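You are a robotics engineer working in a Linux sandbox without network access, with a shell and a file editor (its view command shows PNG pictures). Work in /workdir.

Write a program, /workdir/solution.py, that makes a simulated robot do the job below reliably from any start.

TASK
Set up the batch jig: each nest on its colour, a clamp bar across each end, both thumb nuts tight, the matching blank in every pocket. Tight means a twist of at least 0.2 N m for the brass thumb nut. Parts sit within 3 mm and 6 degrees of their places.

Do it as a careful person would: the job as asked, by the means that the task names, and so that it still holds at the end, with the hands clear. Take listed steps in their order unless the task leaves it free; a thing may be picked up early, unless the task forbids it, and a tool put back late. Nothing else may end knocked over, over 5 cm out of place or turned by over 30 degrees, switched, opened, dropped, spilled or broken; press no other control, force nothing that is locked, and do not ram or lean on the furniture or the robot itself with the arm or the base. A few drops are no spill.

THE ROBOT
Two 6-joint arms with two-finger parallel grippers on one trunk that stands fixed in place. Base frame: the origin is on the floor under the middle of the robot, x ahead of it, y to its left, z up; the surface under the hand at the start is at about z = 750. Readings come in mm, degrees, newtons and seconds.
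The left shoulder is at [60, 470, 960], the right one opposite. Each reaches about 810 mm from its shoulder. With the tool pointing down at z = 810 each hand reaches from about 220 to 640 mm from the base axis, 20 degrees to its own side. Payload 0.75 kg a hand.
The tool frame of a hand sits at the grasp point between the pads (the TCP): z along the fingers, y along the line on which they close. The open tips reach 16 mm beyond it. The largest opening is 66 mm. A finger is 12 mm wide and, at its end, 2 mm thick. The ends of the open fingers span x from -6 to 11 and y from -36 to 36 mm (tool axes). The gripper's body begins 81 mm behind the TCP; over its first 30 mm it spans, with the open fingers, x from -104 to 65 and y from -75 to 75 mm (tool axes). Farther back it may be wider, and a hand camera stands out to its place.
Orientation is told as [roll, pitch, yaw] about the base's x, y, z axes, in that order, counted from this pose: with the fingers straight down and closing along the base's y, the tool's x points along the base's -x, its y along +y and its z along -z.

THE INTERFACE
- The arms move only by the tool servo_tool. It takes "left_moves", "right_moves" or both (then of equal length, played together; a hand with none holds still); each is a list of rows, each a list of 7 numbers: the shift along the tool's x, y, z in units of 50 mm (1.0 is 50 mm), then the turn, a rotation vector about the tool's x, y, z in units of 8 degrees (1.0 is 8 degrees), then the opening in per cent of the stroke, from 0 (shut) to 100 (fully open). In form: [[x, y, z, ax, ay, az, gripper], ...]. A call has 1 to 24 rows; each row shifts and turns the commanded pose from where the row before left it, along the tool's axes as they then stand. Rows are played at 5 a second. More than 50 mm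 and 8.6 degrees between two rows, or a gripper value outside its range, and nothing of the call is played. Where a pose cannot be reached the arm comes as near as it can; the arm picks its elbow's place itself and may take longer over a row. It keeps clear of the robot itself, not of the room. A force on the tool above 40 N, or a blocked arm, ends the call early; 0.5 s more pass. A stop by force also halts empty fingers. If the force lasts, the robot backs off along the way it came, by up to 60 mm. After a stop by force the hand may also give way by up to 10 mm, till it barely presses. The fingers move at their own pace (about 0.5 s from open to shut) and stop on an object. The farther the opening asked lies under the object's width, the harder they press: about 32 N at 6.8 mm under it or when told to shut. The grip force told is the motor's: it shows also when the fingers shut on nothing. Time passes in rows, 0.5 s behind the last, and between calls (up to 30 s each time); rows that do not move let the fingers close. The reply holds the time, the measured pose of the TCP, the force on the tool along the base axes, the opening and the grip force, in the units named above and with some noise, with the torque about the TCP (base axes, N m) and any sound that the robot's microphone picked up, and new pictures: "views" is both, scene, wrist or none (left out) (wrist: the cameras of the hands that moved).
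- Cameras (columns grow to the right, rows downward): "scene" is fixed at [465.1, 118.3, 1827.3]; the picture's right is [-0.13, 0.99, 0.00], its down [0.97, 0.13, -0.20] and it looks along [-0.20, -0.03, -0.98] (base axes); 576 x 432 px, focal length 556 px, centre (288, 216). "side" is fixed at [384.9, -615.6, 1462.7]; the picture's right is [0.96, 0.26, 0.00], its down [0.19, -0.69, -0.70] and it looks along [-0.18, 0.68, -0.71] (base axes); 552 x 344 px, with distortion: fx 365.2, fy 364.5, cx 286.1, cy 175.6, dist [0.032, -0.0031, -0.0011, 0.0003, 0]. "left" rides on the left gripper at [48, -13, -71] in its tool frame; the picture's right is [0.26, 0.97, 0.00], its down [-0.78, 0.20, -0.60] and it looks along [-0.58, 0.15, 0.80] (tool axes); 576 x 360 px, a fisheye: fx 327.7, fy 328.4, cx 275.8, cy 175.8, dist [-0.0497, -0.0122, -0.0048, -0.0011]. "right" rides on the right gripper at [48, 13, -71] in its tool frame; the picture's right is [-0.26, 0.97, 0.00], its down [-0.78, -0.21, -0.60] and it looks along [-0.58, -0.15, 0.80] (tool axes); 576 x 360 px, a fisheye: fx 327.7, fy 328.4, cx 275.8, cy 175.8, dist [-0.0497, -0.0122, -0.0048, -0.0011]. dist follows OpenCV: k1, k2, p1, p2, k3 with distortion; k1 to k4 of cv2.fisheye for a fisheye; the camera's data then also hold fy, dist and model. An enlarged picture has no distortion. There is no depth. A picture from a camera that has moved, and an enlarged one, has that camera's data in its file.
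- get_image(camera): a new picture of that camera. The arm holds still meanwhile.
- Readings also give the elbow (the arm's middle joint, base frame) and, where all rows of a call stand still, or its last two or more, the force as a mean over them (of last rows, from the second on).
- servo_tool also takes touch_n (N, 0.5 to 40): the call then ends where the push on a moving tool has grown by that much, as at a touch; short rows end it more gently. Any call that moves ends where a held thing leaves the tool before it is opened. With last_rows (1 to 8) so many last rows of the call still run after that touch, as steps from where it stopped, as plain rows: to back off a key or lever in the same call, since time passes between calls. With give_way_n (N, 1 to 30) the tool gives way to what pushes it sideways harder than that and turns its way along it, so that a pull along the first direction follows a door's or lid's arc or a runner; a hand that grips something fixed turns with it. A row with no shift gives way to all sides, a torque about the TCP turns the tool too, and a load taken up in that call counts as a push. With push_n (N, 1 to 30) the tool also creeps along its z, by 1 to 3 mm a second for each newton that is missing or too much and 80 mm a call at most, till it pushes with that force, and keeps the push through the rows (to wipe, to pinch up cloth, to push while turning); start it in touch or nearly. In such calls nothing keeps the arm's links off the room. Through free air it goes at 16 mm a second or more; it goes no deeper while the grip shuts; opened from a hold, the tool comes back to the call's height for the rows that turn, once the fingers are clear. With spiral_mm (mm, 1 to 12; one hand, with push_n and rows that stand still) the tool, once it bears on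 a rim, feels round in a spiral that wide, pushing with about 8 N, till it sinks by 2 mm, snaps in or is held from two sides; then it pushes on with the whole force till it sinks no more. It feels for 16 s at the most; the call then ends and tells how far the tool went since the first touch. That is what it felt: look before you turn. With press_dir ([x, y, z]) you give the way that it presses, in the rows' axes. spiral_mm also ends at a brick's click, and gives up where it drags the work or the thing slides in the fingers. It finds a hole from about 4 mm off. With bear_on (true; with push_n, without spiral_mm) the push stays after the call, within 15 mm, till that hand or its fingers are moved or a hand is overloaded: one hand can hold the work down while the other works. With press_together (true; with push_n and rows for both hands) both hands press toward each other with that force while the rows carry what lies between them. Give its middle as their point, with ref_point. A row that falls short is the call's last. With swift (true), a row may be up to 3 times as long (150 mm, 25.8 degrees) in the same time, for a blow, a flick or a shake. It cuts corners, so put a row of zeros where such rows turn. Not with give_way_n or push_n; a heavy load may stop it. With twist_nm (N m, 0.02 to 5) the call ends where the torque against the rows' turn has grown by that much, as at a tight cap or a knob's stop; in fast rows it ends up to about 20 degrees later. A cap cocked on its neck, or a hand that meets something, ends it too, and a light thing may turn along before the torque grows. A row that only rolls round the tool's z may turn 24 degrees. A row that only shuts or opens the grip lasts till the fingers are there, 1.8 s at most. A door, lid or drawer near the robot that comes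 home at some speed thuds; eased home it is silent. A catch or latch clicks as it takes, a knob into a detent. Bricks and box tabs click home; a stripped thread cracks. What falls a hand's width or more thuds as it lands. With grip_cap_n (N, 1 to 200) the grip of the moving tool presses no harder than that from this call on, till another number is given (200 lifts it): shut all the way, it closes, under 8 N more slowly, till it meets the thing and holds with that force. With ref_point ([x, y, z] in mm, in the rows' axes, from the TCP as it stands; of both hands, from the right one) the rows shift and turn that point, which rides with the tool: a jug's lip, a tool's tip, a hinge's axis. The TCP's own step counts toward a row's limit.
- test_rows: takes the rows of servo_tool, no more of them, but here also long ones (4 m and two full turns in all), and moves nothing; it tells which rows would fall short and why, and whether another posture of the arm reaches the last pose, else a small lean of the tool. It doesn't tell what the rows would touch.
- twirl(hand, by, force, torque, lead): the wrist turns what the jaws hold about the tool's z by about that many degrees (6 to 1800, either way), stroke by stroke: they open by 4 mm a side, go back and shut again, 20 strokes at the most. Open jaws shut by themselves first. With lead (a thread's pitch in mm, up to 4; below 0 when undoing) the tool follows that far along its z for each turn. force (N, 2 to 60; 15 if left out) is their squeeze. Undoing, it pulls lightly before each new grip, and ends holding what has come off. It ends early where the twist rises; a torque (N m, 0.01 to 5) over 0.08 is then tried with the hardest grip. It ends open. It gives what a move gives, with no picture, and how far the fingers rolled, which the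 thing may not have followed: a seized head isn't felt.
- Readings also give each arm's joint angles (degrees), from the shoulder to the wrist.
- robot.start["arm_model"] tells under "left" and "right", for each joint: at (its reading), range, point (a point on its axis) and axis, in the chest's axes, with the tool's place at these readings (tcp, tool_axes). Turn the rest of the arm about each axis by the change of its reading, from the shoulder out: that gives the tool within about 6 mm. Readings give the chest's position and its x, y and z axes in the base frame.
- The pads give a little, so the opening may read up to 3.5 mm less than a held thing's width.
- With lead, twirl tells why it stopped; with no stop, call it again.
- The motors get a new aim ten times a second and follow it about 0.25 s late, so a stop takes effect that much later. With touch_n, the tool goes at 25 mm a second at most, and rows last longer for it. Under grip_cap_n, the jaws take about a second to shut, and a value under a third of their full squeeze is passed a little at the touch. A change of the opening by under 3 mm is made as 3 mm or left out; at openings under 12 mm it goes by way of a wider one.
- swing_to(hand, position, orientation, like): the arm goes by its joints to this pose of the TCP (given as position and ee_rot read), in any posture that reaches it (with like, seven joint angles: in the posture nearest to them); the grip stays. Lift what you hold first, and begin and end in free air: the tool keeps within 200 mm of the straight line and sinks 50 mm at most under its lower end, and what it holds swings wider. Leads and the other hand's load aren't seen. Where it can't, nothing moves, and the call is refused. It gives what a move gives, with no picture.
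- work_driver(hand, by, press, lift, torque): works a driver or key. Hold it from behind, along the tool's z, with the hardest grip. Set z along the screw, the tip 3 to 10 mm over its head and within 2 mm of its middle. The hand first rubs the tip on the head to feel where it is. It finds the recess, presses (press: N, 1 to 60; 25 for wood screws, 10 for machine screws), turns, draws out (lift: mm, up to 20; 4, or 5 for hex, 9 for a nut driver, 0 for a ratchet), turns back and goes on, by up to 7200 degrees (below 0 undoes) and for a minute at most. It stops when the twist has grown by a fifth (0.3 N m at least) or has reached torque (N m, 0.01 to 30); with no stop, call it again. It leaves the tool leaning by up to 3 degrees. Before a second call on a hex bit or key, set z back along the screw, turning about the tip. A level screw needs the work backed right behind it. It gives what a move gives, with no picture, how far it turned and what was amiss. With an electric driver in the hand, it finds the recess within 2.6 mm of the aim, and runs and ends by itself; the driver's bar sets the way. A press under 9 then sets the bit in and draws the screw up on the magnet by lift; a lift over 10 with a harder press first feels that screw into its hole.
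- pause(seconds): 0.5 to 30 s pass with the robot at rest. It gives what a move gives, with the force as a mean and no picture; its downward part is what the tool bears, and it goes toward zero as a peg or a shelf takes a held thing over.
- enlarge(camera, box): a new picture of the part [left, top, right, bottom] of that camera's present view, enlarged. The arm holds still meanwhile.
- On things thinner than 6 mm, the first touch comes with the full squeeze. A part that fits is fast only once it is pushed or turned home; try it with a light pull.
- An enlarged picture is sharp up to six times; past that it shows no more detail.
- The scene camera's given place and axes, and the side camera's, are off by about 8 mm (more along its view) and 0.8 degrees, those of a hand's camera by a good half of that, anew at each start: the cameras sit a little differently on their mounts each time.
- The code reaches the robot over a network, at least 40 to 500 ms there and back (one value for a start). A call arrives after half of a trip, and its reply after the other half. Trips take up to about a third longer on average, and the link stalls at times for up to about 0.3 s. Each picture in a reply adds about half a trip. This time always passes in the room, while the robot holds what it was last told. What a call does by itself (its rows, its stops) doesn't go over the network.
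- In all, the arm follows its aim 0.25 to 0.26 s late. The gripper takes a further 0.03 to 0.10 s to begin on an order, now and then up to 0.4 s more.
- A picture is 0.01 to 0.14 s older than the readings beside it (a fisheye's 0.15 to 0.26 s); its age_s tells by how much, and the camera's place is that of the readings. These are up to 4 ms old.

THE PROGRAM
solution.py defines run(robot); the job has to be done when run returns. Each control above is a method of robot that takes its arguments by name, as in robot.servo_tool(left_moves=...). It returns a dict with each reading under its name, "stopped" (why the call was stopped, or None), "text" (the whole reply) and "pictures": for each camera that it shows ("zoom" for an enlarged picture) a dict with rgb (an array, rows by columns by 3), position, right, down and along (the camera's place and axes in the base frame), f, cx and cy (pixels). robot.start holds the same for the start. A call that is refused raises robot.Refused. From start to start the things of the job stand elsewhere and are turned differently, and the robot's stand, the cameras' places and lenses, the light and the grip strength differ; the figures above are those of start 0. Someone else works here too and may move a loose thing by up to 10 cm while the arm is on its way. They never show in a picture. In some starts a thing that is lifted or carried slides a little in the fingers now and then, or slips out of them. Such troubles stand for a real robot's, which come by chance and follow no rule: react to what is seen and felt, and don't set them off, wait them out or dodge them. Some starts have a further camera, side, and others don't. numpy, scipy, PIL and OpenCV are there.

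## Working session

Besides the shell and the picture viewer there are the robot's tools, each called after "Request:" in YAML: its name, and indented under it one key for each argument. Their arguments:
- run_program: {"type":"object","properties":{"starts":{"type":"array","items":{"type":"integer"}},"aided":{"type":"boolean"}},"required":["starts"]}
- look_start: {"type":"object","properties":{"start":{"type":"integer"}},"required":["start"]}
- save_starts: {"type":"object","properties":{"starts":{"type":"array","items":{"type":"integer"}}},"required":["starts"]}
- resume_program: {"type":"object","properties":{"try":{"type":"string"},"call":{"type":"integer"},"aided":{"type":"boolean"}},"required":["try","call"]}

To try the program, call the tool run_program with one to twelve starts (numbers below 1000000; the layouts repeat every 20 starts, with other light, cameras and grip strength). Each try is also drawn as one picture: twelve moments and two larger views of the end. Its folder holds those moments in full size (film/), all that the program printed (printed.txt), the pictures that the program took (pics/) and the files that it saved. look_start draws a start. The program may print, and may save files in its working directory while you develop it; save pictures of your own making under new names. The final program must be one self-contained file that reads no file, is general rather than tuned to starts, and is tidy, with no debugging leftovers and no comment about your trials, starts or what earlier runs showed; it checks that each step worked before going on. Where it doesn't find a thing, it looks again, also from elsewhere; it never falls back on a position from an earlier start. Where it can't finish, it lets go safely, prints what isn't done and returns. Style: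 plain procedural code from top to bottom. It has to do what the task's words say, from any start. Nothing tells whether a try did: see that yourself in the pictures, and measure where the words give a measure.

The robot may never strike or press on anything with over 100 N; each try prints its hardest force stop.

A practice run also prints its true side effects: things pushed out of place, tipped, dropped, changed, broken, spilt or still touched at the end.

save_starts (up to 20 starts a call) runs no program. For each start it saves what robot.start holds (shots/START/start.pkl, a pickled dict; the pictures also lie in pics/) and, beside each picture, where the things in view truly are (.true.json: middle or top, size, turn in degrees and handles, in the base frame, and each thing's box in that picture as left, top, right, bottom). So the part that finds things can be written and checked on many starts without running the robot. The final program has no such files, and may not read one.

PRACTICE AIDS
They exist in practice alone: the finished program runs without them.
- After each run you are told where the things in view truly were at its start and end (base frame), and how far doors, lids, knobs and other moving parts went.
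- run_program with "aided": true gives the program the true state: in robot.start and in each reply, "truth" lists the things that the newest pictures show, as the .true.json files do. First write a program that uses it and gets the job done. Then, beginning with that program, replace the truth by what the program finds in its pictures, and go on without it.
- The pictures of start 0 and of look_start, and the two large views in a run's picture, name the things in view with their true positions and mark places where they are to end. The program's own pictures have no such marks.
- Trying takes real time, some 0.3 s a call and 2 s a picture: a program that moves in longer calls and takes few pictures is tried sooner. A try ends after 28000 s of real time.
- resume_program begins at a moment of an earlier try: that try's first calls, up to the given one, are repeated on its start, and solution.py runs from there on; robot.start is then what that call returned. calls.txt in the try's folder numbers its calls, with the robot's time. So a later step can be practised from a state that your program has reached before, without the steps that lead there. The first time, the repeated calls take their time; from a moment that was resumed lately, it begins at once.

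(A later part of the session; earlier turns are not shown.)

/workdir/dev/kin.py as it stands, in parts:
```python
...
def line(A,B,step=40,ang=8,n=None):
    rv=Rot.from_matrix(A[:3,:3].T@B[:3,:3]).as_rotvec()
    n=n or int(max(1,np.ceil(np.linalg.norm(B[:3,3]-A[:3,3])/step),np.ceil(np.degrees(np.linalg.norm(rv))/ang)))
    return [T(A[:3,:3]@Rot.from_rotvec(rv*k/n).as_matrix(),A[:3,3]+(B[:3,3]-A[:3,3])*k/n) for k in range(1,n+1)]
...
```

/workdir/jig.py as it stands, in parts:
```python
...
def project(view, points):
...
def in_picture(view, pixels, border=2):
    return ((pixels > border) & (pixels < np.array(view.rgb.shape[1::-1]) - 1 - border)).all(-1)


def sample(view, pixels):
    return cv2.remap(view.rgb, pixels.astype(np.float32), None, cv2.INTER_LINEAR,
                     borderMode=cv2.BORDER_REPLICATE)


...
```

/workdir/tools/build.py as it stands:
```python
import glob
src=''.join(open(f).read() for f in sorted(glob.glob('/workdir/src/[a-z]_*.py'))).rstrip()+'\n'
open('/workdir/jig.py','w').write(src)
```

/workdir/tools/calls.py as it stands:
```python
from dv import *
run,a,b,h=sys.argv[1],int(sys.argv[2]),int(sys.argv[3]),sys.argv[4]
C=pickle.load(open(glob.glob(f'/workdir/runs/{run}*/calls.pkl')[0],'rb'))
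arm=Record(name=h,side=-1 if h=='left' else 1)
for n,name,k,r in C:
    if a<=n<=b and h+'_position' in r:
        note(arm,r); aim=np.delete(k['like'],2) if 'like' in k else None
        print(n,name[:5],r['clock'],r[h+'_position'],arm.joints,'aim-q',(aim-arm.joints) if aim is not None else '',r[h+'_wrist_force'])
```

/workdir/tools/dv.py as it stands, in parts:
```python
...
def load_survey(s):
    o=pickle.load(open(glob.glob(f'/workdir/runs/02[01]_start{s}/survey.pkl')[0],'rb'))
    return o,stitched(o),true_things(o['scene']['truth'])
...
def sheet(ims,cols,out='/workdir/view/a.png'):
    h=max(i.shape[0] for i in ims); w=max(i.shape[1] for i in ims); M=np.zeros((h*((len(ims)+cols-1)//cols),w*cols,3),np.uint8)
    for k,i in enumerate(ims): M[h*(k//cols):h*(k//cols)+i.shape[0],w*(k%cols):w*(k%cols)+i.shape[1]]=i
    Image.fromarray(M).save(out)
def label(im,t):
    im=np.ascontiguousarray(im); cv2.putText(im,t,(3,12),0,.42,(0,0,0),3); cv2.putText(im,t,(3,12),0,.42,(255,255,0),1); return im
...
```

Request:
run_program:
  starts: [0,1,2,3,4,6,7,8,9,10]
  aided: true

```text
start 0: the program ran to its end; ended at 267 s after 276 calls; force stops 11, the hardest at 92 N; side effects: none; picture: runs/026_start0/film.png
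truly, at the start (base frame, mm): jig plate middle [440.0, 190.0, 771.0], turned -90.0 degrees; red nest middle [387.0, 433.0, 755.0], turned 2.0 degrees; brass seal middle [340.0, 32.0, 762.0], turned 48.0 degrees; brass seal middle [305.0, -242.0, 762.0], turned -84.0 degrees; brass seal middle [451.0, -235.0, 762.0], turned 89.0 degrees; blue nest middle [427.0, 521.0, 755.0], turned -4.0 degrees; aluminium cube middle [340.0, -122.0, 762.0], turned -159.0 degrees; aluminium cube middle [355.0, -295.0, 762.0], turned -92.0 degrees; aluminium cube middle [315.0, -173.0, 762.0], turned 86.0 degrees; green nest middle [404.0, 363.0, 755.0], turned -3.0 degrees; copper hexagon middle [394.0, 3.0, 762.0], turned -178.0 degrees; copper hexagon middle [343.0, -38.0, 762.0], turned -83.0 degrees; copper hexagon middle [444.0, 14.0, 762.0], turned 176.0 degrees; clamp bar middle [467.0, -120.0, 755.0], turned 15.0 degrees; clamp bar middle [453.0, -179.0, 755.0], turned 6.0 degrees; brass thumb nut middle [325.0, 114.0, 760.0], turned -112.0 degrees
truly, at the end (base frame, mm): jig plate middle [440.0, 190.0, 771.0], turned -90.0 degrees; red nest middle [393.0, 190.0, 787.0], turned -90.0 degrees; brass seal middle [340.0, 32.0, 762.0], turned 48.0 degrees; brass seal middle [305.0, -242.0, 762.0], turned -84.0 degrees; brass seal middle [451.0, -235.0, 762.0], turned 89.0 degrees; blue nest middle [427.0, 521.0, 755.0], turned -4.0 degrees; aluminium cube middle [340.0, -122.0, 762.0], turned -159.0 degrees; aluminium cube middle [355.0, -295.0, 762.0], turned -92.0 degrees; aluminium cube middle [315.0, -173.0, 762.0], turned 86.0 degrees; green nest middle [485.0, 189.0, 769.0], turned 90.0 degrees; copper hexagon middle [394.0, 3.0, 762.0], turned -178.0 degrees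; copper hexagon middle [343.0, -38.0, 762.0], turned -83.0 degrees; copper hexagon middle [444.0, 14.0, 762.0], turned 176.0 degrees; clamp bar middle [467.0, -120.0, 755.0], turned 15.0 degrees; clamp bar middle [453.0, -179.0, 755.0], turned 6.0 degrees; brass thumb nut middle [325.0, 114.0, 760.0], turned -112.0 degrees
 276  266.5 END done 1/16 real 358s cpu 64s

start 1: the program ran to its end; ended at 587 s after 418 calls; force stops 0; side effects: none; picture: runs/026_start1/film.png
truly, at the start (base frame, mm): jig plate middle [440.0, 140.0, 771.0], turned -90.0 degrees; red nest middle [409.0, 384.0, 755.0], turned 8.0 degrees; brass seal middle [327.0, -40.0, 762.0], turned 34.0 degrees; brass seal middle [499.0, -139.0, 762.0], turned 53.0 degrees; brass seal middle [345.0, -177.0, 762.0], turned 103.0 degrees; blue nest middle [388.0, 463.0, 755.0], turned -1.0 degrees; aluminium cube middle [325.0, 119.0, 762.0], turned 9.0 degrees; aluminium cube middle [315.0, -95.0, 762.0], turned 129.0 degrees; aluminium cube middle [411.0, -31.0, 762.0], turned 81.0 degrees; green nest middle [420.0, 312.0, 755.0], turned 0.0 degrees; copper hexagon middle [312.0, 254.0, 762.0], turned -27.0 degrees; copper hexagon middle [408.0, -111.0, 762.0], turned 160.0 degrees; copper hexagon middle [361.0, -264.0, 762.0], turned 65.0 degrees; clamp bar middle [466.0, -194.0, 755.0], turned 7.0 degrees; clamp bar middle [463.0, -295.0, 755.0], turned 44.0 degrees; brass thumb nut middle [289.0, -144.0, 760.0], turned -163.0 degrees
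truly, at the end (base frame, mm): jig plate middle [440.0, 140.0, 771.0], turned -90.0 degrees; red nest middle [412.0, 384.0, 755.0], turned 9.0 degrees; brass seal middle [327.0, -40.0, 762.0], turned 34.0 degrees; brass seal middle [499.0, -139.0, 762.0], turned 53.0 degrees; brass seal middle [345.0, -177.0, 762.0], turned 103.0 degrees; blue nest middle [388.0, 463.0, 755.0], turned -1.0 degrees; aluminium cube middle [325.0, 119.0, 762.0], turned 9.0 degrees; aluminium cube middle [315.0, -95.0, 762.0], turned 129.0 degrees; aluminium cube middle [411.0, -31.0, 762.0], turned 81.0 degrees; green nest middle [420.0, 320.0, 755.0], turned -1.0 degrees; copper hexagon middle [312.0, 254.0, 762.0], turned -27.0 degrees; copper hexagon middle [408.0, -111.0, 762.0], turned 160.0 degrees; copper hexagon middle [361.0, -264.0, 762.0], turned 65.0 degrees; clamp bar middle [466.0, -194.0, 755.0], turned 7.0 degrees; clamp bar middle [463.0, -295.0, 755.0], turned 44.0 degrees; brass thumb nut middle [289.0, -144.0, 760.0], turned -163.0 degrees
 418  587.1 END done 0/16 real 567s cpu 114s

start 2: the program ran to its end; ended at 490 s after 412 calls; force stops 0; side effects: jig nut0 is still touched; picture: runs/026_start2/film.png
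truly, at the start (base frame, mm): jig plate middle [490.0, 190.0, 771.0], turned -90.0 degrees; red nest middle [472.0, 430.0, 755.0], turned 7.0 degrees; brass seal middle [356.0, 162.0, 762.0], turned -42.0 degrees; brass seal middle [415.0, -126.0, 762.0], turned -73.0 degrees; brass seal middle [485.0, -41.0, 762.0], turned 176.0 degrees; blue nest middle [468.0, 509.0, 755.0], turned -6.0 degrees; aluminium cube middle [429.0, -42.0, 762.0], turned 129.0 degrees; aluminium cube middle [480.0, -251.0, 762.0], turned 135.0 degrees; aluminium cube middle [363.0, 211.0, 762.0], turned -178.0 degrees; green nest middle [458.0, 349.0, 755.0], turned 2.0 degrees; copper hexagon middle [531.0, -43.0, 762.0], turned 94.0 degrees; copper hexagon middle [500.0, 14.0, 762.0], turned 37.0 degrees; copper hexagon middle [526.0, -277.0, 762.0], turned 96.0 degrees; clamp bar middle [519.0, -119.0, 755.0], turned -2.0 degrees; clamp bar middle [472.0, -182.0, 755.0], turned -8.0 degrees; brass thumb nut middle [380.0, 67.0, 760.0], turned -103.0 degrees
truly, at the end (base frame, mm): jig plate middle [488.0, 191.0, 771.0], turned -89.0 degrees; red nest middle [443.0, 190.0, 769.0], turned 91.0 degrees; brass seal middle [356.0, 162.0, 762.0], turned -42.0 degrees; brass seal middle [415.0, -126.0, 762.0], turned -73.0 degrees; brass seal middle [485.0, -41.0, 762.0], turned 176.0 degrees; blue nest middle [489.0, 191.0, 769.0], turned 91.0 degrees; aluminium cube middle [429.0, -42.0, 762.0], turned 129.0 degrees; aluminium cube middle [480.0, -251.0, 762.0], turned 135.0 degrees; aluminium cube middle [363.0, 211.0, 762.0], turned -178.0 degrees; green nest middle [533.0, 192.0, 769.0], turned -89.0 degrees; copper hexagon middle [531.0, -43.0, 762.0], turned 94.0 degrees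; copper hexagon middle [500.0, 14.0, 762.0], turned 37.0 degrees; copper hexagon middle [526.0, -277.0, 762.0], turned 96.0 degrees; clamp bar middle [487.0, 275.0, 779.0], turned -179.0 degrees; clamp bar middle [490.0, 107.0, 779.0], turned 1.0 degrees; brass thumb nut middle [487.0, 275.0, 802.0], turned 101.0 degrees
CRASH sh
  File "jig.py", line 1268, in clear_hands
ValueError: The truth value of an array with more than one element is ambiguous. Use a.any() or a.all()

 412  489.4 END done 5/16 real 729s cpu 33s

start 3: the program ran to its end; ended at 497 s after 467 calls; force stops 9, the hardest at 118 N; side effects: none; picture: runs/026_start3/film.png
truly, at the start (base frame, mm): jig plate middle [390.0, 190.0, 771.0], turned -90.0 degrees; red nest middle [375.0, 406.0, 755.0], turned -7.0 degrees; brass seal middle [452.0, 48.0, 762.0], turned -84.0 degrees; brass seal middle [317.0, 39.0, 762.0], turned -61.0 degrees; brass seal middle [364.0, -21.0, 762.0], turned 85.0 degrees; blue nest middle [356.0, 519.0, 755.0], turned 1.0 degrees; aluminium cube middle [255.0, 25.0, 762.0], turned -152.0 degrees; aluminium cube middle [285.0, -30.0, 762.0], turned 8.0 degrees; aluminium cube middle [356.0, -148.0, 762.0], turned 127.0 degrees; green nest middle [266.0, 182.0, 755.0], turned -94.0 degrees; copper hexagon middle [289.0, -309.0, 762.0], turned 9.0 degrees; copper hexagon middle [285.0, -149.0, 762.0], turned -129.0 degrees; copper hexagon middle [416.0, -24.0, 762.0], turned -177.0 degrees; clamp bar middle [407.0, -95.0, 755.0], turned -9.0 degrees; clamp bar middle [350.0, -293.0, 755.0], turned -108.0 degrees; brass thumb nut middle [272.0, -74.0, 760.0], turned 172.0 degrees
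truly, at the end (base frame, mm): jig plate middle [390.0, 190.0, 771.0], turned -90.0 degrees; red nest middle [345.0, 190.0, 769.0], turned -90.0 degrees; brass seal middle [452.0, 48.0, 762.0], turned -84.0 degrees; brass seal middle [317.0, 39.0, 762.0], turned -61.0 degrees; brass seal middle [364.0, -21.0, 762.0], turned 85.0 degrees; blue nest middle [390.0, 190.0, 769.0], turned -90.0 degrees; aluminium cube middle [255.0, 25.0, 762.0], turned -152.0 degrees; aluminium cube middle [258.0, -18.0, 762.0], turned 6.0 degrees; aluminium cube middle [356.0, -148.0, 762.0], turned 127.0 degrees; green nest middle [435.0, 190.0, 769.0], turned -90.0 degrees; copper hexagon middle [289.0, -309.0, 762.0], turned 9.0 degrees; copper hexagon middle [285.0, -149.0, 762.0], turned -129.0 degrees; copper hexagon middle [416.0, -24.0, 762.0], turned -177.0 degrees; clamp bar middle [390.0, 274.0, 779.0], turned 180.0 degrees; clamp bar middle [390.0, 106.0, 779.0], turned 180.0 degrees; brass thumb nut middle [390.0, 274.0, 802.0], turned -65.0 degrees
 182  209.9       REFUSED swing_to {'hand': 'right', 'position': [249.66582023132514, 111.87465652880914, 765.5402729463558], 'orientation': [0.7301454459013239, 8.205673314397385, -88.15904313635218], 'like': [71.2303799554491, 63.33131211986989, 0.0, 41.808695983799126, 2.3864083946956054, 66.9360669009032, 158.65887266364075]} it found no way there; nothing moved
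 270  308.5       REFUSED swing_to {'hand': 'right', 'position': [247.91836035021336, 111.7179060092341, 769.4629500370187], 'orientation': [1.1315222977820656, 16.53684236706991, -87.46851256888365], 'like': [70.43708503186396, 55.750424321771526, 0.0, 57.58758474649324, 6.552041922555171, 51.051629746710304, 154.64706064036776]} it found no way there; nothing moved
 465  496.9 END done 5/16 real 592s cpu 62s

start 4: the program ran to its end; ended at 462 s after 397 calls; force stops 10, the hardest at 66 N; side effects: none; picture: runs/026_start4/film.png
truly, at the start (base frame, mm): jig plate middle [390.0, 90.0, 771.0], turned -90.0 degrees; red nest middle [345.0, 332.0, 755.0], turned 1.0 degrees; brass seal middle [266.0, 188.0, 762.0], turned -175.0 degrees; brass seal middle [436.0, -61.0, 762.0], turned -156.0 degrees; brass seal middle [395.0, -283.0, 762.0], turned 0.0 degrees; blue nest middle [362.0, 415.0, 755.0], turned 9.0 degrees; aluminium cube middle [267.0, -157.0, 762.0], turned 114.0 degrees; aluminium cube middle [260.0, -359.0, 762.0], turned -161.0 degrees; aluminium cube middle [269.0, -82.0, 762.0], turned 37.0 degrees; green nest middle [367.0, 243.0, 755.0], turned 1.0 degrees; copper hexagon middle [317.0, -163.0, 762.0], turned -21.0 degrees; copper hexagon middle [274.0, 48.0, 762.0], turned -92.0 degrees; copper hexagon middle [452.0, -211.0, 762.0], turned 100.0 degrees; clamp bar middle [386.0, -174.0, 755.0], turned -103.0 degrees; clamp bar middle [346.0, -417.0, 755.0], turned -177.0 degrees; brass thumb nut middle [321.0, -262.0, 760.0], turned -126.0 degrees
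truly, at the end (base frame, mm): jig plate middle [390.0, 90.0, 771.0], turned -90.0 degrees; red nest middle [345.0, 90.0, 769.0], turned 90.0 degrees; brass seal middle [266.0, 188.0, 762.0], turned -175.0 degrees; brass seal middle [436.0, -61.0, 762.0], turned -156.0 degrees; brass seal middle [395.0, -283.0, 762.0], turned 0.0 degrees; blue nest middle [391.0, 90.0, 769.0], turned 90.0 degrees; aluminium cube middle [267.0, -157.0, 762.0], turned 114.0 degrees; aluminium cube middle [260.0, -359.0, 762.0], turned -161.0 degrees; aluminium cube middle [269.0, -82.0, 762.0], turned 37.0 degrees; green nest middle [435.0, 90.0, 769.0], turned -90.0 degrees; copper hexagon middle [317.0, -163.0, 762.0], turned -21.0 degrees; copper hexagon middle [274.0, 48.0, 762.0], turned -92.0 degrees; copper hexagon middle [452.0, -211.0, 762.0], turned 100.0 degrees; clamp bar middle [390.0, 6.0, 779.0], turned 0.0 degrees; clamp bar middle [390.0, 174.0, 779.0], turned -180.0 degrees; brass thumb nut middle [390.0, 6.0, 802.0], turned 134.0 degrees
 397  461.6 END done 5/16 real 595s cpu 36s

start 6: the program ran to its end; ended at 1171 s after 948 calls; force stops 1, the hardest at 47 N; side effects: none; picture: runs/026_start6/film.png
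truly, at the start (base frame, mm): jig plate middle [469.0, 116.0, 771.0], turned 2.0 degrees; red nest middle [455.0, 335.0, 755.0], turned -7.0 degrees; brass seal middle [418.0, -68.0, 762.0], turned -79.0 degrees; brass seal middle [385.0, -340.0, 762.0], turned 84.0 degrees; brass seal middle [561.0, -76.0, 762.0], turned -124.0 degrees; blue nest middle [444.0, 431.0, 755.0], turned 2.0 degrees; aluminium cube middle [410.0, -113.0, 762.0], turned -178.0 degrees; aluminium cube middle [361.0, -89.0, 762.0], turned 17.0 degrees; aluminium cube middle [556.0, -12.0, 762.0], turned -40.0 degrees; green nest middle [457.0, 237.0, 755.0], turned 1.0 degrees; copper hexagon middle [443.0, -178.0, 762.0], turned -109.0 degrees; copper hexagon middle [492.0, -118.0, 762.0], turned 67.0 degrees; copper hexagon middle [523.0, -183.0, 762.0], turned -118.0 degrees; clamp bar middle [418.0, -255.0, 755.0], turned -10.0 degrees; clamp bar middle [550.0, -397.0, 755.0], turned -122.0 degrees; brass thumb nut middle [356.0, -192.0, 760.0], turned -21.0 degrees
truly, at the end (base frame, mm): jig plate middle [466.0, 111.0, 771.0], turned 4.0 degrees; red nest middle [470.0, 66.0, 769.0], turned 4.0 degrees; brass seal middle [418.0, -68.0, 762.0], turned -79.0 degrees; brass seal middle [385.0, -340.0, 762.0], turned 84.0 degrees; brass seal middle [561.0, -76.0, 762.0], turned -124.0 degrees; blue nest middle [466.0, 111.0, 769.0], turned 4.0 degrees; aluminium cube middle [410.0, -113.0, 762.0], turned -178.0 degrees; aluminium cube middle [361.0, -89.0, 762.0], turned 17.0 degrees; aluminium cube middle [556.0, -12.0, 762.0], turned -40.0 degrees; green nest middle [463.0, 156.0, 769.0], turned -176.0 degrees; copper hexagon middle [443.0, -178.0, 762.0], turned -109.0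 degrees; copper hexagon middle [492.0, -118.0, 762.0], turned 67.0 degrees; copper hexagon middle [523.0, -183.0, 762.0], turned -118.0 degrees; clamp bar middle [383.0, 105.0, 779.0], turned -86.0 degrees; clamp bar middle [550.0, 118.0, 779.0], turned -86.0 degrees; brass thumb nut middle [499.0, -336.0, 763.0], turned 91.0 degrees
 240  308.2       REFUSED swing_to {'hand': 'left', 'position': [555.2087830827356, 120.79900322572948, 864.1440388479309], 'orientation': [0.5843987237830729, 11.679559370575165, 95.99849259613818], 'like': [32.06159485108332, 56.13401026868459, 0.0, 37.330214015195416, 9.688449087251279, 79.87938158742193, 126.84979751214644]} it found no way there; nothing moved
 329  411.7       REFUSED swing_to {'hand': 'left', 'position': [158.77703833792046, 578.3267642180828, 1067.1173213817192], 'orientation': [0.05892107979117462, -2.1441902545193434, 44.92145934200968], 'like': [-47.70151984024124, -42.23483047891864, 0.0, 123.71783025642439, 0.045402363128184214, 96.37247337453638, -2.7730740539746117]} it found no way there; nothing moved
 360  449.7       REFUSED swing_to {'hand': 'left', 'position': [554.2651592630855, 144.02208669368144, 888.250590167421], 'orientation': [0.20980065925378844, 11.585493818040135, 95.79983744980744], 'like': [30.225194422132095, 50.34698107410579, 0.0, 43.821993105299136, 9.64253755512796, 79.27674514961699, 124.74917646218248]} it found no way there; nothing moved
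 621  773.7         REFUSED swing_to {'hand': 'left', 'position': [480.3715516972977, 55.03824866730638, 899.4151303644529], 'orientation': [-4.121060555405343, -8.540152250923468, 3.9882226605381486], 'like': [45.92721950685457, 47.483255018439756, 0.0, 46.82887921042678, -3.945065879385221, 77.05020077857296, 50.20156065941673]} it found no way there; nothing moved
 944 1170.5 END done 5/16 real 1305s cpu 121s

start 7: the program ran to its end; ended at 1634 s after 1287 calls; force stops 1, the hardest at 44 N; side effects: none; picture: runs/026_start7/film.png
truly, at the start (base frame, mm): jig plate middle [440.0, 40.0, 771.0], turned -90.0 degrees; red nest middle [419.0, 315.0, 755.0], turned 4.0 degrees; brass seal middle [391.0, -125.0, 762.0], turned 21.0 degrees; brass seal middle [513.0, -435.0, 762.0], turned -25.0 degrees; brass seal middle [452.0, -219.0, 762.0], turned -88.0 degrees; blue nest middle [387.0, 390.0, 755.0], turned 5.0 degrees; aluminium cube middle [421.0, -405.0, 762.0], turned -172.0 degrees; aluminium cube middle [309.0, -355.0, 762.0], turned 6.0 degrees; aluminium cube middle [377.0, -213.0, 762.0], turned 43.0 degrees; green nest middle [423.0, 217.0, 755.0], turned 1.0 degrees; copper hexagon middle [314.0, -164.0, 762.0], turned -22.0 degrees; copper hexagon middle [327.0, -63.0, 762.0], turned -151.0 degrees; copper hexagon middle [367.0, -408.0, 762.0], turned 76.0 degrees; clamp bar middle [461.0, -286.0, 755.0], turned -9.0 degrees; clamp bar middle [460.0, -349.0, 755.0], turned 18.0 degrees; brass thumb nut middle [314.0, -258.0, 760.0], turned -172.0 degrees
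truly, at the end (base frame, mm): jig plate middle [440.0, 40.0, 771.0], turned -90.0 degrees; red nest middle [395.0, 40.0, 769.0], turned 90.0 degrees; brass seal middle [391.0, -126.0, 762.0], turned 20.0 degrees; brass seal middle [513.0, -435.0, 762.0], turned -25.0 degrees; brass seal middle [452.0, -219.0, 762.0], turned -88.0 degrees; blue nest middle [440.0, 40.0, 769.0], turned 90.0 degrees; aluminium cube middle [421.0, -405.0, 762.0], turned -172.0 degrees; aluminium cube middle [309.0, -355.0, 762.0], turned 6.0 degrees; aluminium cube middle [377.0, -213.0, 762.0], turned 43.0 degrees; green nest middle [485.0, 40.0, 769.0], turned 90.0 degrees; copper hexagon middle [314.0, -164.0, 762.0], turned -22.0 degrees; copper hexagon middle [327.0, -63.0, 762.0], turned -151.0 degrees; copper hexagon middle [367.0, -408.0, 762.0], turned 76.0 degrees; clamp bar middle [440.0, -44.0, 779.0], turned 0.0 degrees; clamp bar middle [440.0, 124.0, 779.0], turned 0.0 degrees; brass thumb nut middle [530.0, -202.0, 763.0], turned -14.0 degrees
1287 1634.1 END done 5/16 real 1657s cpu 189s

start 8: the program ran to its end; ended at 304 s after 259 calls; force stops 12, the hardest at 79 N; side effects: none; picture: runs/026_start8/film.png
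truly, at the start (base frame, mm): jig plate middle [490.0, 190.0, 771.0], turned -90.0 degrees; red nest middle [445.0, 436.0, 755.0], turned 5.0 degrees; brass seal middle [521.0, 36.0, 762.0], turned 147.0 degrees; brass seal middle [412.0, -6.0, 762.0], turned -131.0 degrees; brass seal middle [541.0, -68.0, 762.0], turned 159.0 degrees; blue nest middle [463.0, 516.0, 755.0], turned 5.0 degrees; aluminium cube middle [485.0, -252.0, 762.0], turned 113.0 degrees; aluminium cube middle [369.0, 70.0, 762.0], turned 1.0 degrees; aluminium cube middle [552.0, -281.0, 762.0], turned 164.0 degrees; green nest middle [470.0, 362.0, 755.0], turned 0.0 degrees; copper hexagon middle [460.0, -83.0, 762.0], turned -6.0 degrees; copper hexagon middle [376.0, 152.0, 762.0], turned 47.0 degrees; copper hexagon middle [413.0, -321.0, 762.0], turned -143.0 degrees; clamp bar middle [515.0, -158.0, 755.0], turned 1.0 degrees; clamp bar middle [498.0, -199.0, 755.0], turned 5.0 degrees; brass thumb nut middle [394.0, -70.0, 760.0], turned -2.0 degrees
truly, at the end (base frame, mm): jig plate middle [490.0, 190.0, 771.0], turned -90.0 degrees; red nest middle [445.0, 436.0, 755.0], turned 5.0 degrees; brass seal middle [521.0, 36.0, 762.0], turned 147.0 degrees; brass seal middle [412.0, -6.0, 762.0], turned -131.0 degrees; brass seal middle [541.0, -68.0, 762.0], turned 159.0 degrees; blue nest middle [463.0, 516.0, 755.0], turned 5.0 degrees; aluminium cube middle [485.0, -252.0, 762.0], turned 113.0 degrees; aluminium cube middle [369.0, 70.0, 762.0], turned 1.0 degrees; aluminium cube middle [552.0, -281.0, 762.0], turned 164.0 degrees; green nest middle [470.0, 362.0, 755.0], turned 0.0 degrees; copper hexagon middle [460.0, -83.0, 762.0], turned -6.0 degrees; copper hexagon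 middle [376.0, 152.0, 762.0], turned 47.0 degrees; copper hexagon middle [413.0, -321.0, 762.0], turned -143.0 degrees; clamp bar middle [515.0, -158.0, 755.0], turned 1.0 degrees; clamp bar middle [498.0, -199.0, 755.0], turned 5.0 degrees; brass thumb nut middle [394.0, -70.0, 760.0], turned -2.0 degrees
 259  303.5 END done 0/16 real 364s cpu 89s

start 9: the program ran to its end; ended at 615 s after 570 calls; force stops 9, the hardest at 97 N; side effects: tray clamp was changed; jig nut1 is still touched; picture: runs/026_start9/film.png
truly, at the start (base frame, mm): jig plate middle [490.0, 140.0, 771.0], turned -90.0 degrees; red nest middle [477.0, 380.0, 755.0], turned 3.0 degrees; brass seal middle [396.0, -156.0, 762.0], turned -164.0 degrees; brass seal middle [360.0, 127.0, 762.0], turned -50.0 degrees; brass seal middle [396.0, -362.0, 762.0], turned 155.0 degrees; blue nest middle [473.0, 460.0, 755.0], turned 1.0 degrees; aluminium cube middle [383.0, -24.0, 762.0], turned 39.0 degrees; aluminium cube middle [373.0, 48.0, 762.0], turned -163.0 degrees; aluminium cube middle [460.0, -23.0, 762.0], turned -59.0 degrees; green nest middle [476.0, 316.0, 755.0], turned -1.0 degrees; copper hexagon middle [512.0, -145.0, 762.0], turned 100.0 degrees; copper hexagon middle [343.0, -93.0, 762.0], turned -139.0 degrees; copper hexagon middle [441.0, -101.0, 762.0], turned -10.0 degrees; clamp bar middle [516.0, -194.0, 755.0], turned 3.0 degrees; clamp bar middle [502.0, -307.0, 755.0], turned -50.0 degrees; brass thumb nut middle [492.0, -77.0, 760.0], turned -45.0 degrees
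truly, at the end (base frame, mm): jig plate middle [490.0, 140.0, 771.0], turned -90.0 degrees; red nest middle [445.0, 140.0, 769.0], turned -90.0 degrees; brass seal middle [396.0, -156.0, 762.0], turned -164.0 degrees; brass seal middle [360.0, 127.0, 762.0], turned -50.0 degrees; brass seal middle [396.0, -362.0, 762.0], turned 155.0 degrees; blue nest middle [490.0, 141.0, 769.0], turned -90.0 degrees; aluminium cube middle [383.0, -24.0, 762.0], turned 39.0 degrees; aluminium cube middle [373.0, 48.0, 762.0], turned -163.0 degrees; aluminium cube middle [460.0, -23.0, 762.0], turned -59.0 degrees; green nest middle [536.0, 140.0, 769.0], turned 90.0 degrees; copper hexagon middle [512.0, -145.0, 762.0], turned 100.0 degrees; copper hexagon middle [343.0, -93.0, 762.0], turned -139.0 degrees; copper hexagon middle [441.0, -101.0, 762.0], turned -10.0 degrees; clamp bar middle [490.0, 56.0, 779.0], turned 0.0 degrees; clamp bar middle [490.0, 224.0, 779.0], turned 180.0 degrees; brass thumb nut middle [492.0, -77.0, 760.0], turned -45.0 degrees
 381  401.6       REFUSED swing_to {'hand': 'right', 'position': [158.76508138949478, -578.6369812372577, 1066.5116804022239], 'orientation': [0.010846071162651325, -1.5533367943256726, -45.00988834648228], 'like': [-47.84423707211808, -41.79188522240964, 0.0, 123.612567979984, 0.08822338486036836, 96.62840809699355, -2.8231260325626115]} it found no way there; nothing moved
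 421  447.5       REFUSED swing_to {'hand': 'left', 'position': [495.05650761564516, 220.71354194963203, 891.634310763162], 'orientation': [-1.5900016238990826, 14.098162150651333, -79.1310031983], 'like': [33.35333939648837, 41.74850371516743, 0.0, 59.597990625306416, -8.92515185952003, 89.72815201203326, -44.67162101001555]} it found no way there; nothing moved
 568  615.4 END done 5/16 real 743s cpu 67s

start 10: the program ran to its end; ended at 1469 s after 1496 calls; force stops 1, the hardest at 40 N; side effects: none; picture: runs/026_start10/film.png
truly, at the start (base frame, mm): jig plate middle [390.0, 90.0, 771.0], turned -90.0 degrees; red nest middle [370.0, 333.0, 755.0], turned 0.0 degrees; brass seal middle [258.0, 137.0, 762.0], turned -145.0 degrees; brass seal middle [418.0, -67.0, 762.0], turned 53.0 degrees; brass seal middle [439.0, -179.0, 762.0], turned -86.0 degrees; blue nest middle [362.0, 393.0, 755.0], turned 1.0 degrees; aluminium cube middle [354.0, -91.0, 762.0], turned -163.0 degrees; aluminium cube middle [407.0, -126.0, 762.0], turned -118.0 degrees; aluminium cube middle [321.0, -166.0, 762.0], turned -111.0 degrees; green nest middle [362.0, 266.0, 755.0], turned 6.0 degrees; copper hexagon middle [308.0, -269.0, 762.0], turned -85.0 degrees; copper hexagon middle [264.0, 78.0, 762.0], turned 90.0 degrees; copper hexagon middle [261.0, 6.0, 762.0], turned -139.0 degrees; clamp bar middle [416.0, -239.0, 755.0], turned -3.0 degrees; clamp bar middle [325.0, -412.0, 755.0], turned -73.0 degrees; brass thumb nut middle [309.0, -88.0, 760.0], turned -85.0 degrees
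truly, at the end (base frame, mm): jig plate middle [386.0, 87.0, 771.0], turned -92.0 degrees; red nest middle [341.0, 89.0, 769.0], turned -93.0 degrees; brass seal middle [258.0, 137.0, 762.0], turned -145.0 degrees; brass seal middle [418.0, -67.0, 762.0], turned 53.0 degrees; brass seal middle [439.0, -179.0, 762.0], turned -86.0 degrees; blue nest middle [386.0, 88.0, 769.0], turned -92.0 degrees; aluminium cube middle [352.0, -98.0, 762.0], turned -169.0 degrees; aluminium cube middle [407.0, -126.0, 762.0], turned -118.0 degrees; aluminium cube middle [321.0, -166.0, 762.0], turned -111.0 degrees; green nest middle [431.0, 86.0, 769.0], turned 88.0 degrees; copper hexagon middle [308.0, -269.0, 762.0], turned -85.0 degrees; copper hexagon middle [264.0, 78.0, 762.0], turned 90.0 degrees; copper hexagon middle [261.0, 6.0, 762.0], turned -139.0 degrees; clamp bar middle [382.0, 3.0, 779.0], turned 178.0 degrees; clamp bar middle [389.0, 171.0, 779.0], turned -3.0 degrees; brass thumb nut middle [372.0, -75.0, 762.0], turned -108.0 degrees
 610  575.1       REFUSED swing_to {'hand': 'right', 'position': [160.16726650274506, -579.4281403639036, 1066.7390093234287], 'orientation': [0.16733776217896731, -2.126539797340962, -45.12127127082196], 'like': [-47.893159057493214, -41.87553167812022, 0.0, 123.62101388143817, 0.27151429273081634, 96.13848232534656, -2.74097435408144]} it found no way there; nothing moved
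1141 1105.9         REFUSED swing_to {'hand': 'left', 'position': [405.3911996872744, 57.815924243807075, 883.3208479351276], 'orientation': [-0.5702382079700906, 5.084966208879463, -2.1195727660025296], 'like': [48.52734315700944, 44.44796862759968, 0.0, 55.21196122933268, 4.101247065388992, 83.4544843059866, 45.85457196931998]} it found no way there; nothing moved
1494 1469.2 END done 5/16 real 1884s cpu 225s
```

```bash
cd /workdir; for s in 0 1 2 3 4 8; do echo "== $s"; grep -E "TROUBLE|SOUND" runs/026_start$s/log.txt | cut -c1-170 | sed 's/  */ /g' | head -7; done
```

```text
== 0
 121 138.8 TROUBLE in swing : the left arm was stopped: stopped (left hand): the held thing left the tool; the commanded pose is now the measured one
 135 150.9 TROUBLE in swing : the right arm was stopped: stopped (right hand): the force on the tool passed its limit at 77 N (the readings are from after the st
 149 162.4 TROUBLE in swing : the right arm was stopped: stopped (right hand): the force on the tool passed its limit at 87 N (the readings are from after the st
 163 174.0 TROUBLE in swing : the right arm was stopped: stopped (right hand): the force on the tool passed its limit at 77 N (the readings are from after the st
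 177 185.4 TROUBLE in swing : the right arm was stopped: stopped (right hand): the force on the tool passed its limit at 86 N (the readings are from after the st
 191 196.5 TROUBLE in swing : the right arm was stopped: stopped (right hand): the force on the tool passed its limit at 81 N (the readings are from after the st
 205 207.9 TROUBLE in swing : the right arm was stopped: stopped (right hand): the force on the tool passed its limit at 80 N (the readings are from after the st
== 1
 36 47.4 TROUBLE in calibrate : the left hand camera does not find the jig
 71 98.8 TROUBLE in calibrate : the left hand camera does not find the jig
 106 148.7 TROUBLE in calibrate : the left hand camera does not find the jig
 141 198.8 TROUBLE in calibrate : the left hand camera does not find the jig
 176 247.9 TROUBLE in calibrate : the left hand camera does not find the jig
 211 297.6 TROUBLE in calibrate : the left hand camera does not find the jig
 246 347.4 TROUBLE in calibrate : the left hand camera does not find the jig
== 2
 209 260.9 TROUBLE in locate : the bar is not where it was
 411 487.7 TROUBLE in measure_hold : the nut has slipped
== 3
 182 209.9 TROUBLE in swing : a move was refused: it found no way there; nothing moved
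 270 308.5 TROUBLE in swing : a move was refused: it found no way there; nothing moved
 347 389.9 TROUBLE in insert : the nut has not gone right down
 360 403.6 TROUBLE in swing : the right arm was stopped: stopped (right hand): the force on the tool passed its limit at 113 N (the readings are from after the s
 373 415.2 TROUBLE in swing : the right arm was stopped: stopped (right hand): the force on the tool passed its limit at 100 N (the readings are from after the s
 386 426.8 TROUBLE in swing : the right arm was stopped: stopped (right hand): the force on the tool passed its limit at 94 N (the readings are from after the st
 399 438.2 TROUBLE in swing : the right arm was stopped: stopped (right hand): the force on the tool passed its limit at 110 N (the readings are from after the s
== 4
 113 147.5 TROUBLE in locate : the green nest is not where it was
 346 402.4 TROUBLE in insert : the nut has not gone right down
 369 426.4 TROUBLE in swing : the right arm was stopped: stopped (right hand): the force on the tool passed its limit at 53 N (the readings are from after the st
 372 430.0 TROUBLE in swing : the right arm was stopped: stopped (right hand): the force on the tool passed its limit at 55 N (the readings are from after the stop
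 375 433.7 TROUBLE in swing : the right arm was stopped: stopped (right hand): the force on the tool passed its limit at 54 N (the readings are from after the stop
 378 437.4 TROUBLE in swing : the right arm was stopped: stopped (right hand): the force on the tool passed its limit at 48 N (the readings are from after the stop
 381 441.2 TROUBLE in swing : the right arm was stopped: stopped (right hand): the force on the tool passed its limit at 60 N (the readings are from after the stop
== 8
 71 92.4 TROUBLE in swing : the right arm was stopped: stopped (right hand): the force on the tool passed its limit at 70 N (the readings are from after the st
 88 111.7 TROUBLE in swing : the right arm was stopped: stopped (right hand): the force on the tool passed its limit at 79 N (the readings are from after the st
 105 130.8 TROUBLE in swing : the right arm was stopped: stopped (right hand): the force on the tool passed its limit at 76 N (the readings are from after the st
 122 149.7 TROUBLE in swing : the right arm was stopped: stopped (right hand): the force on the tool passed its limit at 72 N (the readings are from after the st
 139 168.7 TROUBLE in swing : the right arm was stopped: stopped (right hand): the force on the tool passed its limit at 79 N (the readings are from after the st
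 156 187.7 TROUBLE in swing : the right arm was stopped: stopped (right hand): the force on the tool passed its limit at 74 N (the readings are from after the st
 173 206.5 TROUBLE in swing : the right arm was stopped: stopped (right hand): the force on the tool passed its limit at 76 N (the readings are from after the st
```

```bash
cd /workdir && grep -E "calibrate ->|adjust_arm|survey ->" runs/026_start{0,1,3,8}/log.txt | cut -c11-200 | sed 's/  */ /g' | awk '{k=$1; c[k]++; if(c[k]<=9) print}'; cd tools; python calls.py 026_start0 119 137 right; python calls.py 026_start8 66 72 right
```

```text
tart0/log.txt: 39 43.1 adjust_arm -> [3.54 1.52 5.29 2.16 2.45 1.51 2.19 3.67] 
tart0/log.txt: 39 43.1 adjust_arm -> [3.59 1.55 5.21 2.33 2.48 1.54 2.11 3.67] 
tart0/log.txt: 39 43.1 adjust_arm -> [3.5 1.56 5.23 2.13 2.4 1.45 1.94 3.21] 
tart0/log.txt: 39 43.1 calibrate -> left off [-0.73 -0.23 -0.26 3.19 0.21 1.4 ] base [ 1.24 -10.58 -1.52] mount [ -0.42 4.44 -10.75 -0.59 -0.34 -0.21] (25 calls 5.7s)
tart0/log.txt: 65 76.9 adjust_arm -> [13.02 42.09 9.88 6.14 23.45 7.07] 
tart0/log.txt: 65 76.9 adjust_arm -> [14.56 15.83 2.88 17.1 2.44 1.73 1.94 3.42] 
tart0/log.txt: 65 76.9 adjust_arm -> [3.29 3. 2.24 2.35 2.7 2.13 1.83 2.89] 
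tart0/log.txt: 65 76.9 calibrate -> right off [-2.28 0.08 0.3 5.46 0.5 2.69] base [ -0.11 -15.72 4.58] mount [-0.45 2.77 4.14 0.12 0.38 -0.58] (26 calls 5.7s)
tart0/log.txt: 65 76.9 survey -> jig [441.4 175.4 750. ] h-90.0 t0.0 true [440.0, 190.0] z750.0 yaw -90.0 tilt 0
tart1/log.txt: 36 47.4 adjust_arm -> [12.24 12.1 13.3 6.28 9.38 10.98 9.46] 
tart1/log.txt: 36 47.4 adjust_arm -> [19.06 11.57 11.58 5.5 6. 8.21 11.4 10.4 ] 
tart1/log.txt: 36 47.4 adjust_arm -> [19.19 11.5 11.15 5.14 5.9 8.3 11.2 10.26] 
tart1/log.txt: 71 98.8 adjust_arm -> [18.82 12.19 14.44 6.75 6.29 9.02 8.21 14.06] 
tart1/log.txt: 71 98.8 adjust_arm -> [16.76 11.85 14.67 7.41 6.03 8.76 6.98 15. ] 
tart1/log.txt: 71 98.8 adjust_arm -> [16.86 11.7 14.13 6.59 5.85 8.83 7.19 14.59] 
tart1/log.txt: 106 148.7 adjust_arm -> [13.32 12.62 19.6 10.34 7.07 13.99 9.32 13. ] 
tart1/log.txt: 106 148.7 adjust_arm -> [16.78 14.44 5.91 10.12 6.4 13.23 8.53 12.32] 
tart1/log.txt: 106 148.7 adjust_arm -> [16.77 14.17 5.41 9.96 6.3 13.08 8.52 12.2 ] 
tart3/log.txt: 38 45.6 adjust_arm -> [2.33 7.31 1.77 3.36 1.27 2.02 6.73] 
tart3/log.txt: 38 45.6 adjust_arm -> [2.86 7.21 5.89 1.98 3.03 2.18 3.42 7.88] 
tart3/log.txt: 38 45.6 adjust_arm -> [2.72 6.23 5.82 1.93 2.82 2.09 3.16 7.21] 
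tart3/log.txt: 38 45.6 calibrate -> left off [ 1.87 -0.31 -0.15 -3.09 -0.75 0.73] base [ 1.82 33.96 -3.56] mount [-4.06 -0.13 5.02 -0.24 -0.28 -0.2 ] (25 calls 5.9s)
tart3/log.txt: 64 82.0 adjust_arm -> [2.08 2.09 1.86 1.62 3.69 2.23] 
tart3/log.txt: 64 82.0 adjust_arm -> [2.09 2.15 1.87 1.65 3.68 2.19] 
tart3/log.txt: 64 82.0 adjust_arm -> [1.04 2.5 1.55 2.12 1.97 1.97 3.36 2.25] 
tart3/log.txt: 64 82.0 calibrate -> right off [-0.65 -0.26 -0.08 0.8 0.12 0.93] base [-3.04 33.45 -0.26] mount [ 0.02 -0.66 -2.45 0.36 0.5 0.4 ] (26 calls 5.6s)
tart3/log.txt: 64 82.0 survey -> jig [392.1 220.8 750. ] h-90.5 t0.0 true [390.0, 190.0] z750.0 yaw -90.0 tilt 0
tart8/log.txt: 39 40.9 adjust_arm -> [3.59 5.68 3.91 3.48 2.5 1.5 2.43 5.05] 
tart8/log.txt: 39 40.9 adjust_arm -> [3.61 5.41 3.83 3.45 2.51 1.51 2.37 5.07] 
tart8/log.txt: 39 40.9 adjust_arm -> [3.67 4.66 3.63 3.22 2.47 1.45 2.24 4.78] 
tart8/log.txt: 39 40.9 calibrate -> left off [-0.15 0.02 -0.4 -0.95 1.85 0.13] base [-6.53 -0.38 -3.01] mount [ 3.47 0.71 -4.14 0.23 0.12 -0.25] (26 calls 5.8s)
tart8/log.txt: 65 73.5 adjust_arm -> [4.72 3.17 3.93 3.22 2.31 3.82 9.13 4.21] 
tart8/log.txt: 65 73.5 adjust_arm -> [19.53 3.51 4.14 2.79 2.59 3.68 10.2 3.25] 
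tart8/log.txt: 65 73.5 adjust_arm -> [4.92 2.84 3.56 2.88 2.16 3.94 3.92 4.48] 
tart8/log.txt: 65 73.5 calibrate -> right off [ 0.18 0.47 0.4 -2.42 1.3 -5.83] base [-5.1 5.64 4.31] mount [ 3.43 0.85 -8.52 -0.03 0.43 0.01] (26 calls 6.2s)
119 swing 135.9 [158.0, -577.3, 1060.8] [-47.52 -41.86 124.74  -0.05  96.12  -2.73] aim-q [ 55.47  60.32  -1.09  -3.4  -61.21  10.1 ] [0.1, 0.4, 0.1]
120 swing 136.8 [158.0, -577.3, 1060.8] [-47.52 -41.86 124.74  -0.05  96.12  -2.73] aim-q [ 55.47  54.59  -1.82  -3.36 -54.75  10.05] [0.3, -0.4, -0.5]
121 swing 138.8 [158.0, -577.3, 1060.8] [-47.52 -41.86 124.74  -0.05  96.12  -2.73] aim-q [ 89.11  65.25 -30.59  -3.48 -35.11 -47.75] [0.6, -0.9, 0.6]
122 pause 139.9 [158.0, -577.3, 1060.8] [-47.52 -41.86 124.74  -0.05  96.12  -2.73] aim-q  [0.0, 1.1, 0.1]
123 pause 141.0 [158.0, -577.3, 1060.8] [-47.52 -41.86 124.74  -0.05  96.12  -2.73] aim-q  [-0.8, -0.7, -1.3]
124 swing 143.6 [158.0, -577.3, 1060.8] [-47.52 -41.86 124.74  -0.05  96.12  -2.62] aim-q [-0.09  0.17 -0.95  0.1   0.26  0.03] [0.4, 0.2, 0.2]
135 swing 150.9 [397.3, -570.0, 933.2] [-13.54   5.75 108.03  -5.6   69.91  -6.12] aim-q [ 9.14 12.1  -4.78 -0.39 -9.31 -2.97] [-2.4, 2.0, 6.6]
136 pause 152.0 [397.2, -569.9, 933.2] [-13.53   5.66 108.14  -5.59  69.79  -6.11] aim-q  [-2.1, 1.5, 5.6]
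137 pause 153.1 [397.2, -569.9, 933.2] [-13.53   5.66 108.14  -5.59  69.79  -6.11] aim-q  [-2.6, 1.4, 6.5]
66 swing 82.7 [158.9, -577.4, 1062.6] [-47.85 -41.66 124.3    0.36  96.39  -3.31] aim-q [ 0.12 -0.23 -0.08 -0.36 -0.11  0.58] [2.0, -0.4, 1.5]
67 swing 85.3 [157.8, -578.3, 1062.2] [-47.7  -41.64 124.36  -0.16  96.37  -2.82] aim-q [ 94.28  65.22 -31.45   4.29 -32.94  47.71] [-0.2, -2.1, 1.4]
68 pause 86.4 [157.8, -578.2, 1062.1] [-47.68 -41.66 124.39  -0.16  96.36  -2.79] aim-q  [0.1, -0.1, 0.5]
70 swing 90.4 [157.7, -578.0, 1061.7] [-47.65 -41.64 124.46  -0.16  96.37  -2.76] aim-q [-0.08 -0.26 -0.24  0.16 -0.1   0.04] [-0.4, -0.8, 0.9]
71 swing 92.4 [437.5, -583.2, 941.3] [-16.75  12.54  96.81   0.12  74.16  -1.38] aim-q [ 7.91 12.83 -6.93  1.64 -9.02 -1.17] [-2.0, 1.0, 5.6]
72 pause 93.5 [437.5, -583.2, 941.3] [-16.75  12.47  96.9    0.12  74.03  -1.38] aim-q  [-2.9, 1.0, 5.4]
```

View /workdir/runs/026_start8/film.png

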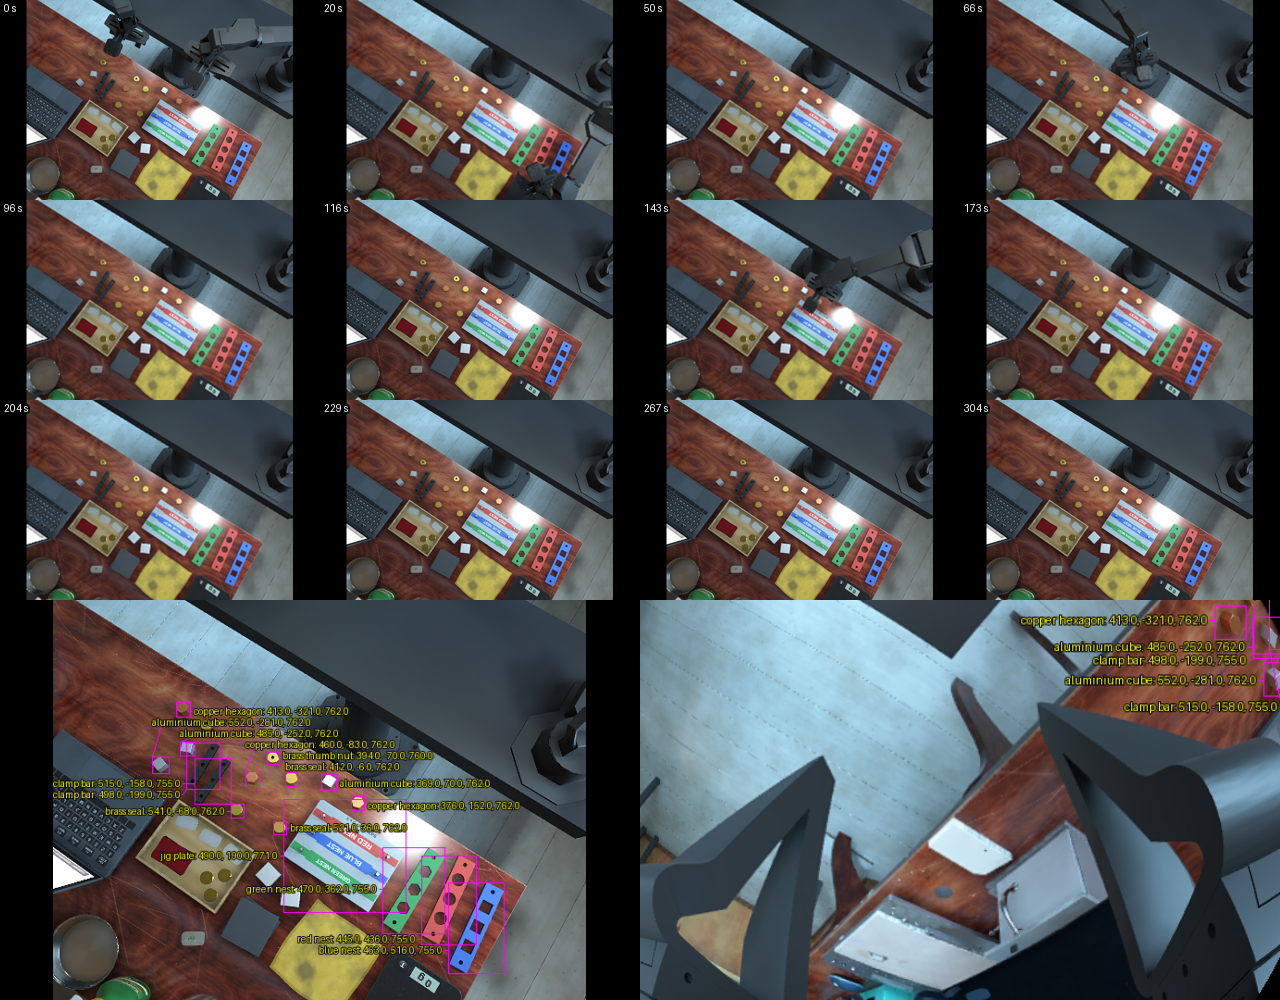

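```bash
cd /workdir && cat > tools/an23.py <<'EOF'
from dv import *
ims=[]
for s in map(int,sys.argv[1:]):
    o,v,T=load_survey(s)
    # plan view at the table's height
    xs,ys=np.arange(100,900,2.5),np.arange(-950,750,2.5)
    P=np.dstack([*np.meshgrid(xs,ys,indexing='ij'),np.full((len(xs),len(ys)),750.)])
    u=project(v,P); im=np.clip(sample(v,u)*in_picture(v,u)[...,None],0,255).astype(np.uint8)
    for y in (-600,-400,0,400,600): cv2.line(im,(int((y+950)/2.5),0),(int((y+950)/2.5),12),(255,255,0),1)
    for x in (300,500,700): cv2.line(im,(0,int((x-100)/2.5)),(12,int((x-100)/2.5)),(255,255,0),1)
    ims.append(label(im,str(s)))
sheet(ims,2)
EOF
cd tools && python an23.py 100 101 102 103 104 105 106 108
```

```text
(no output)
```

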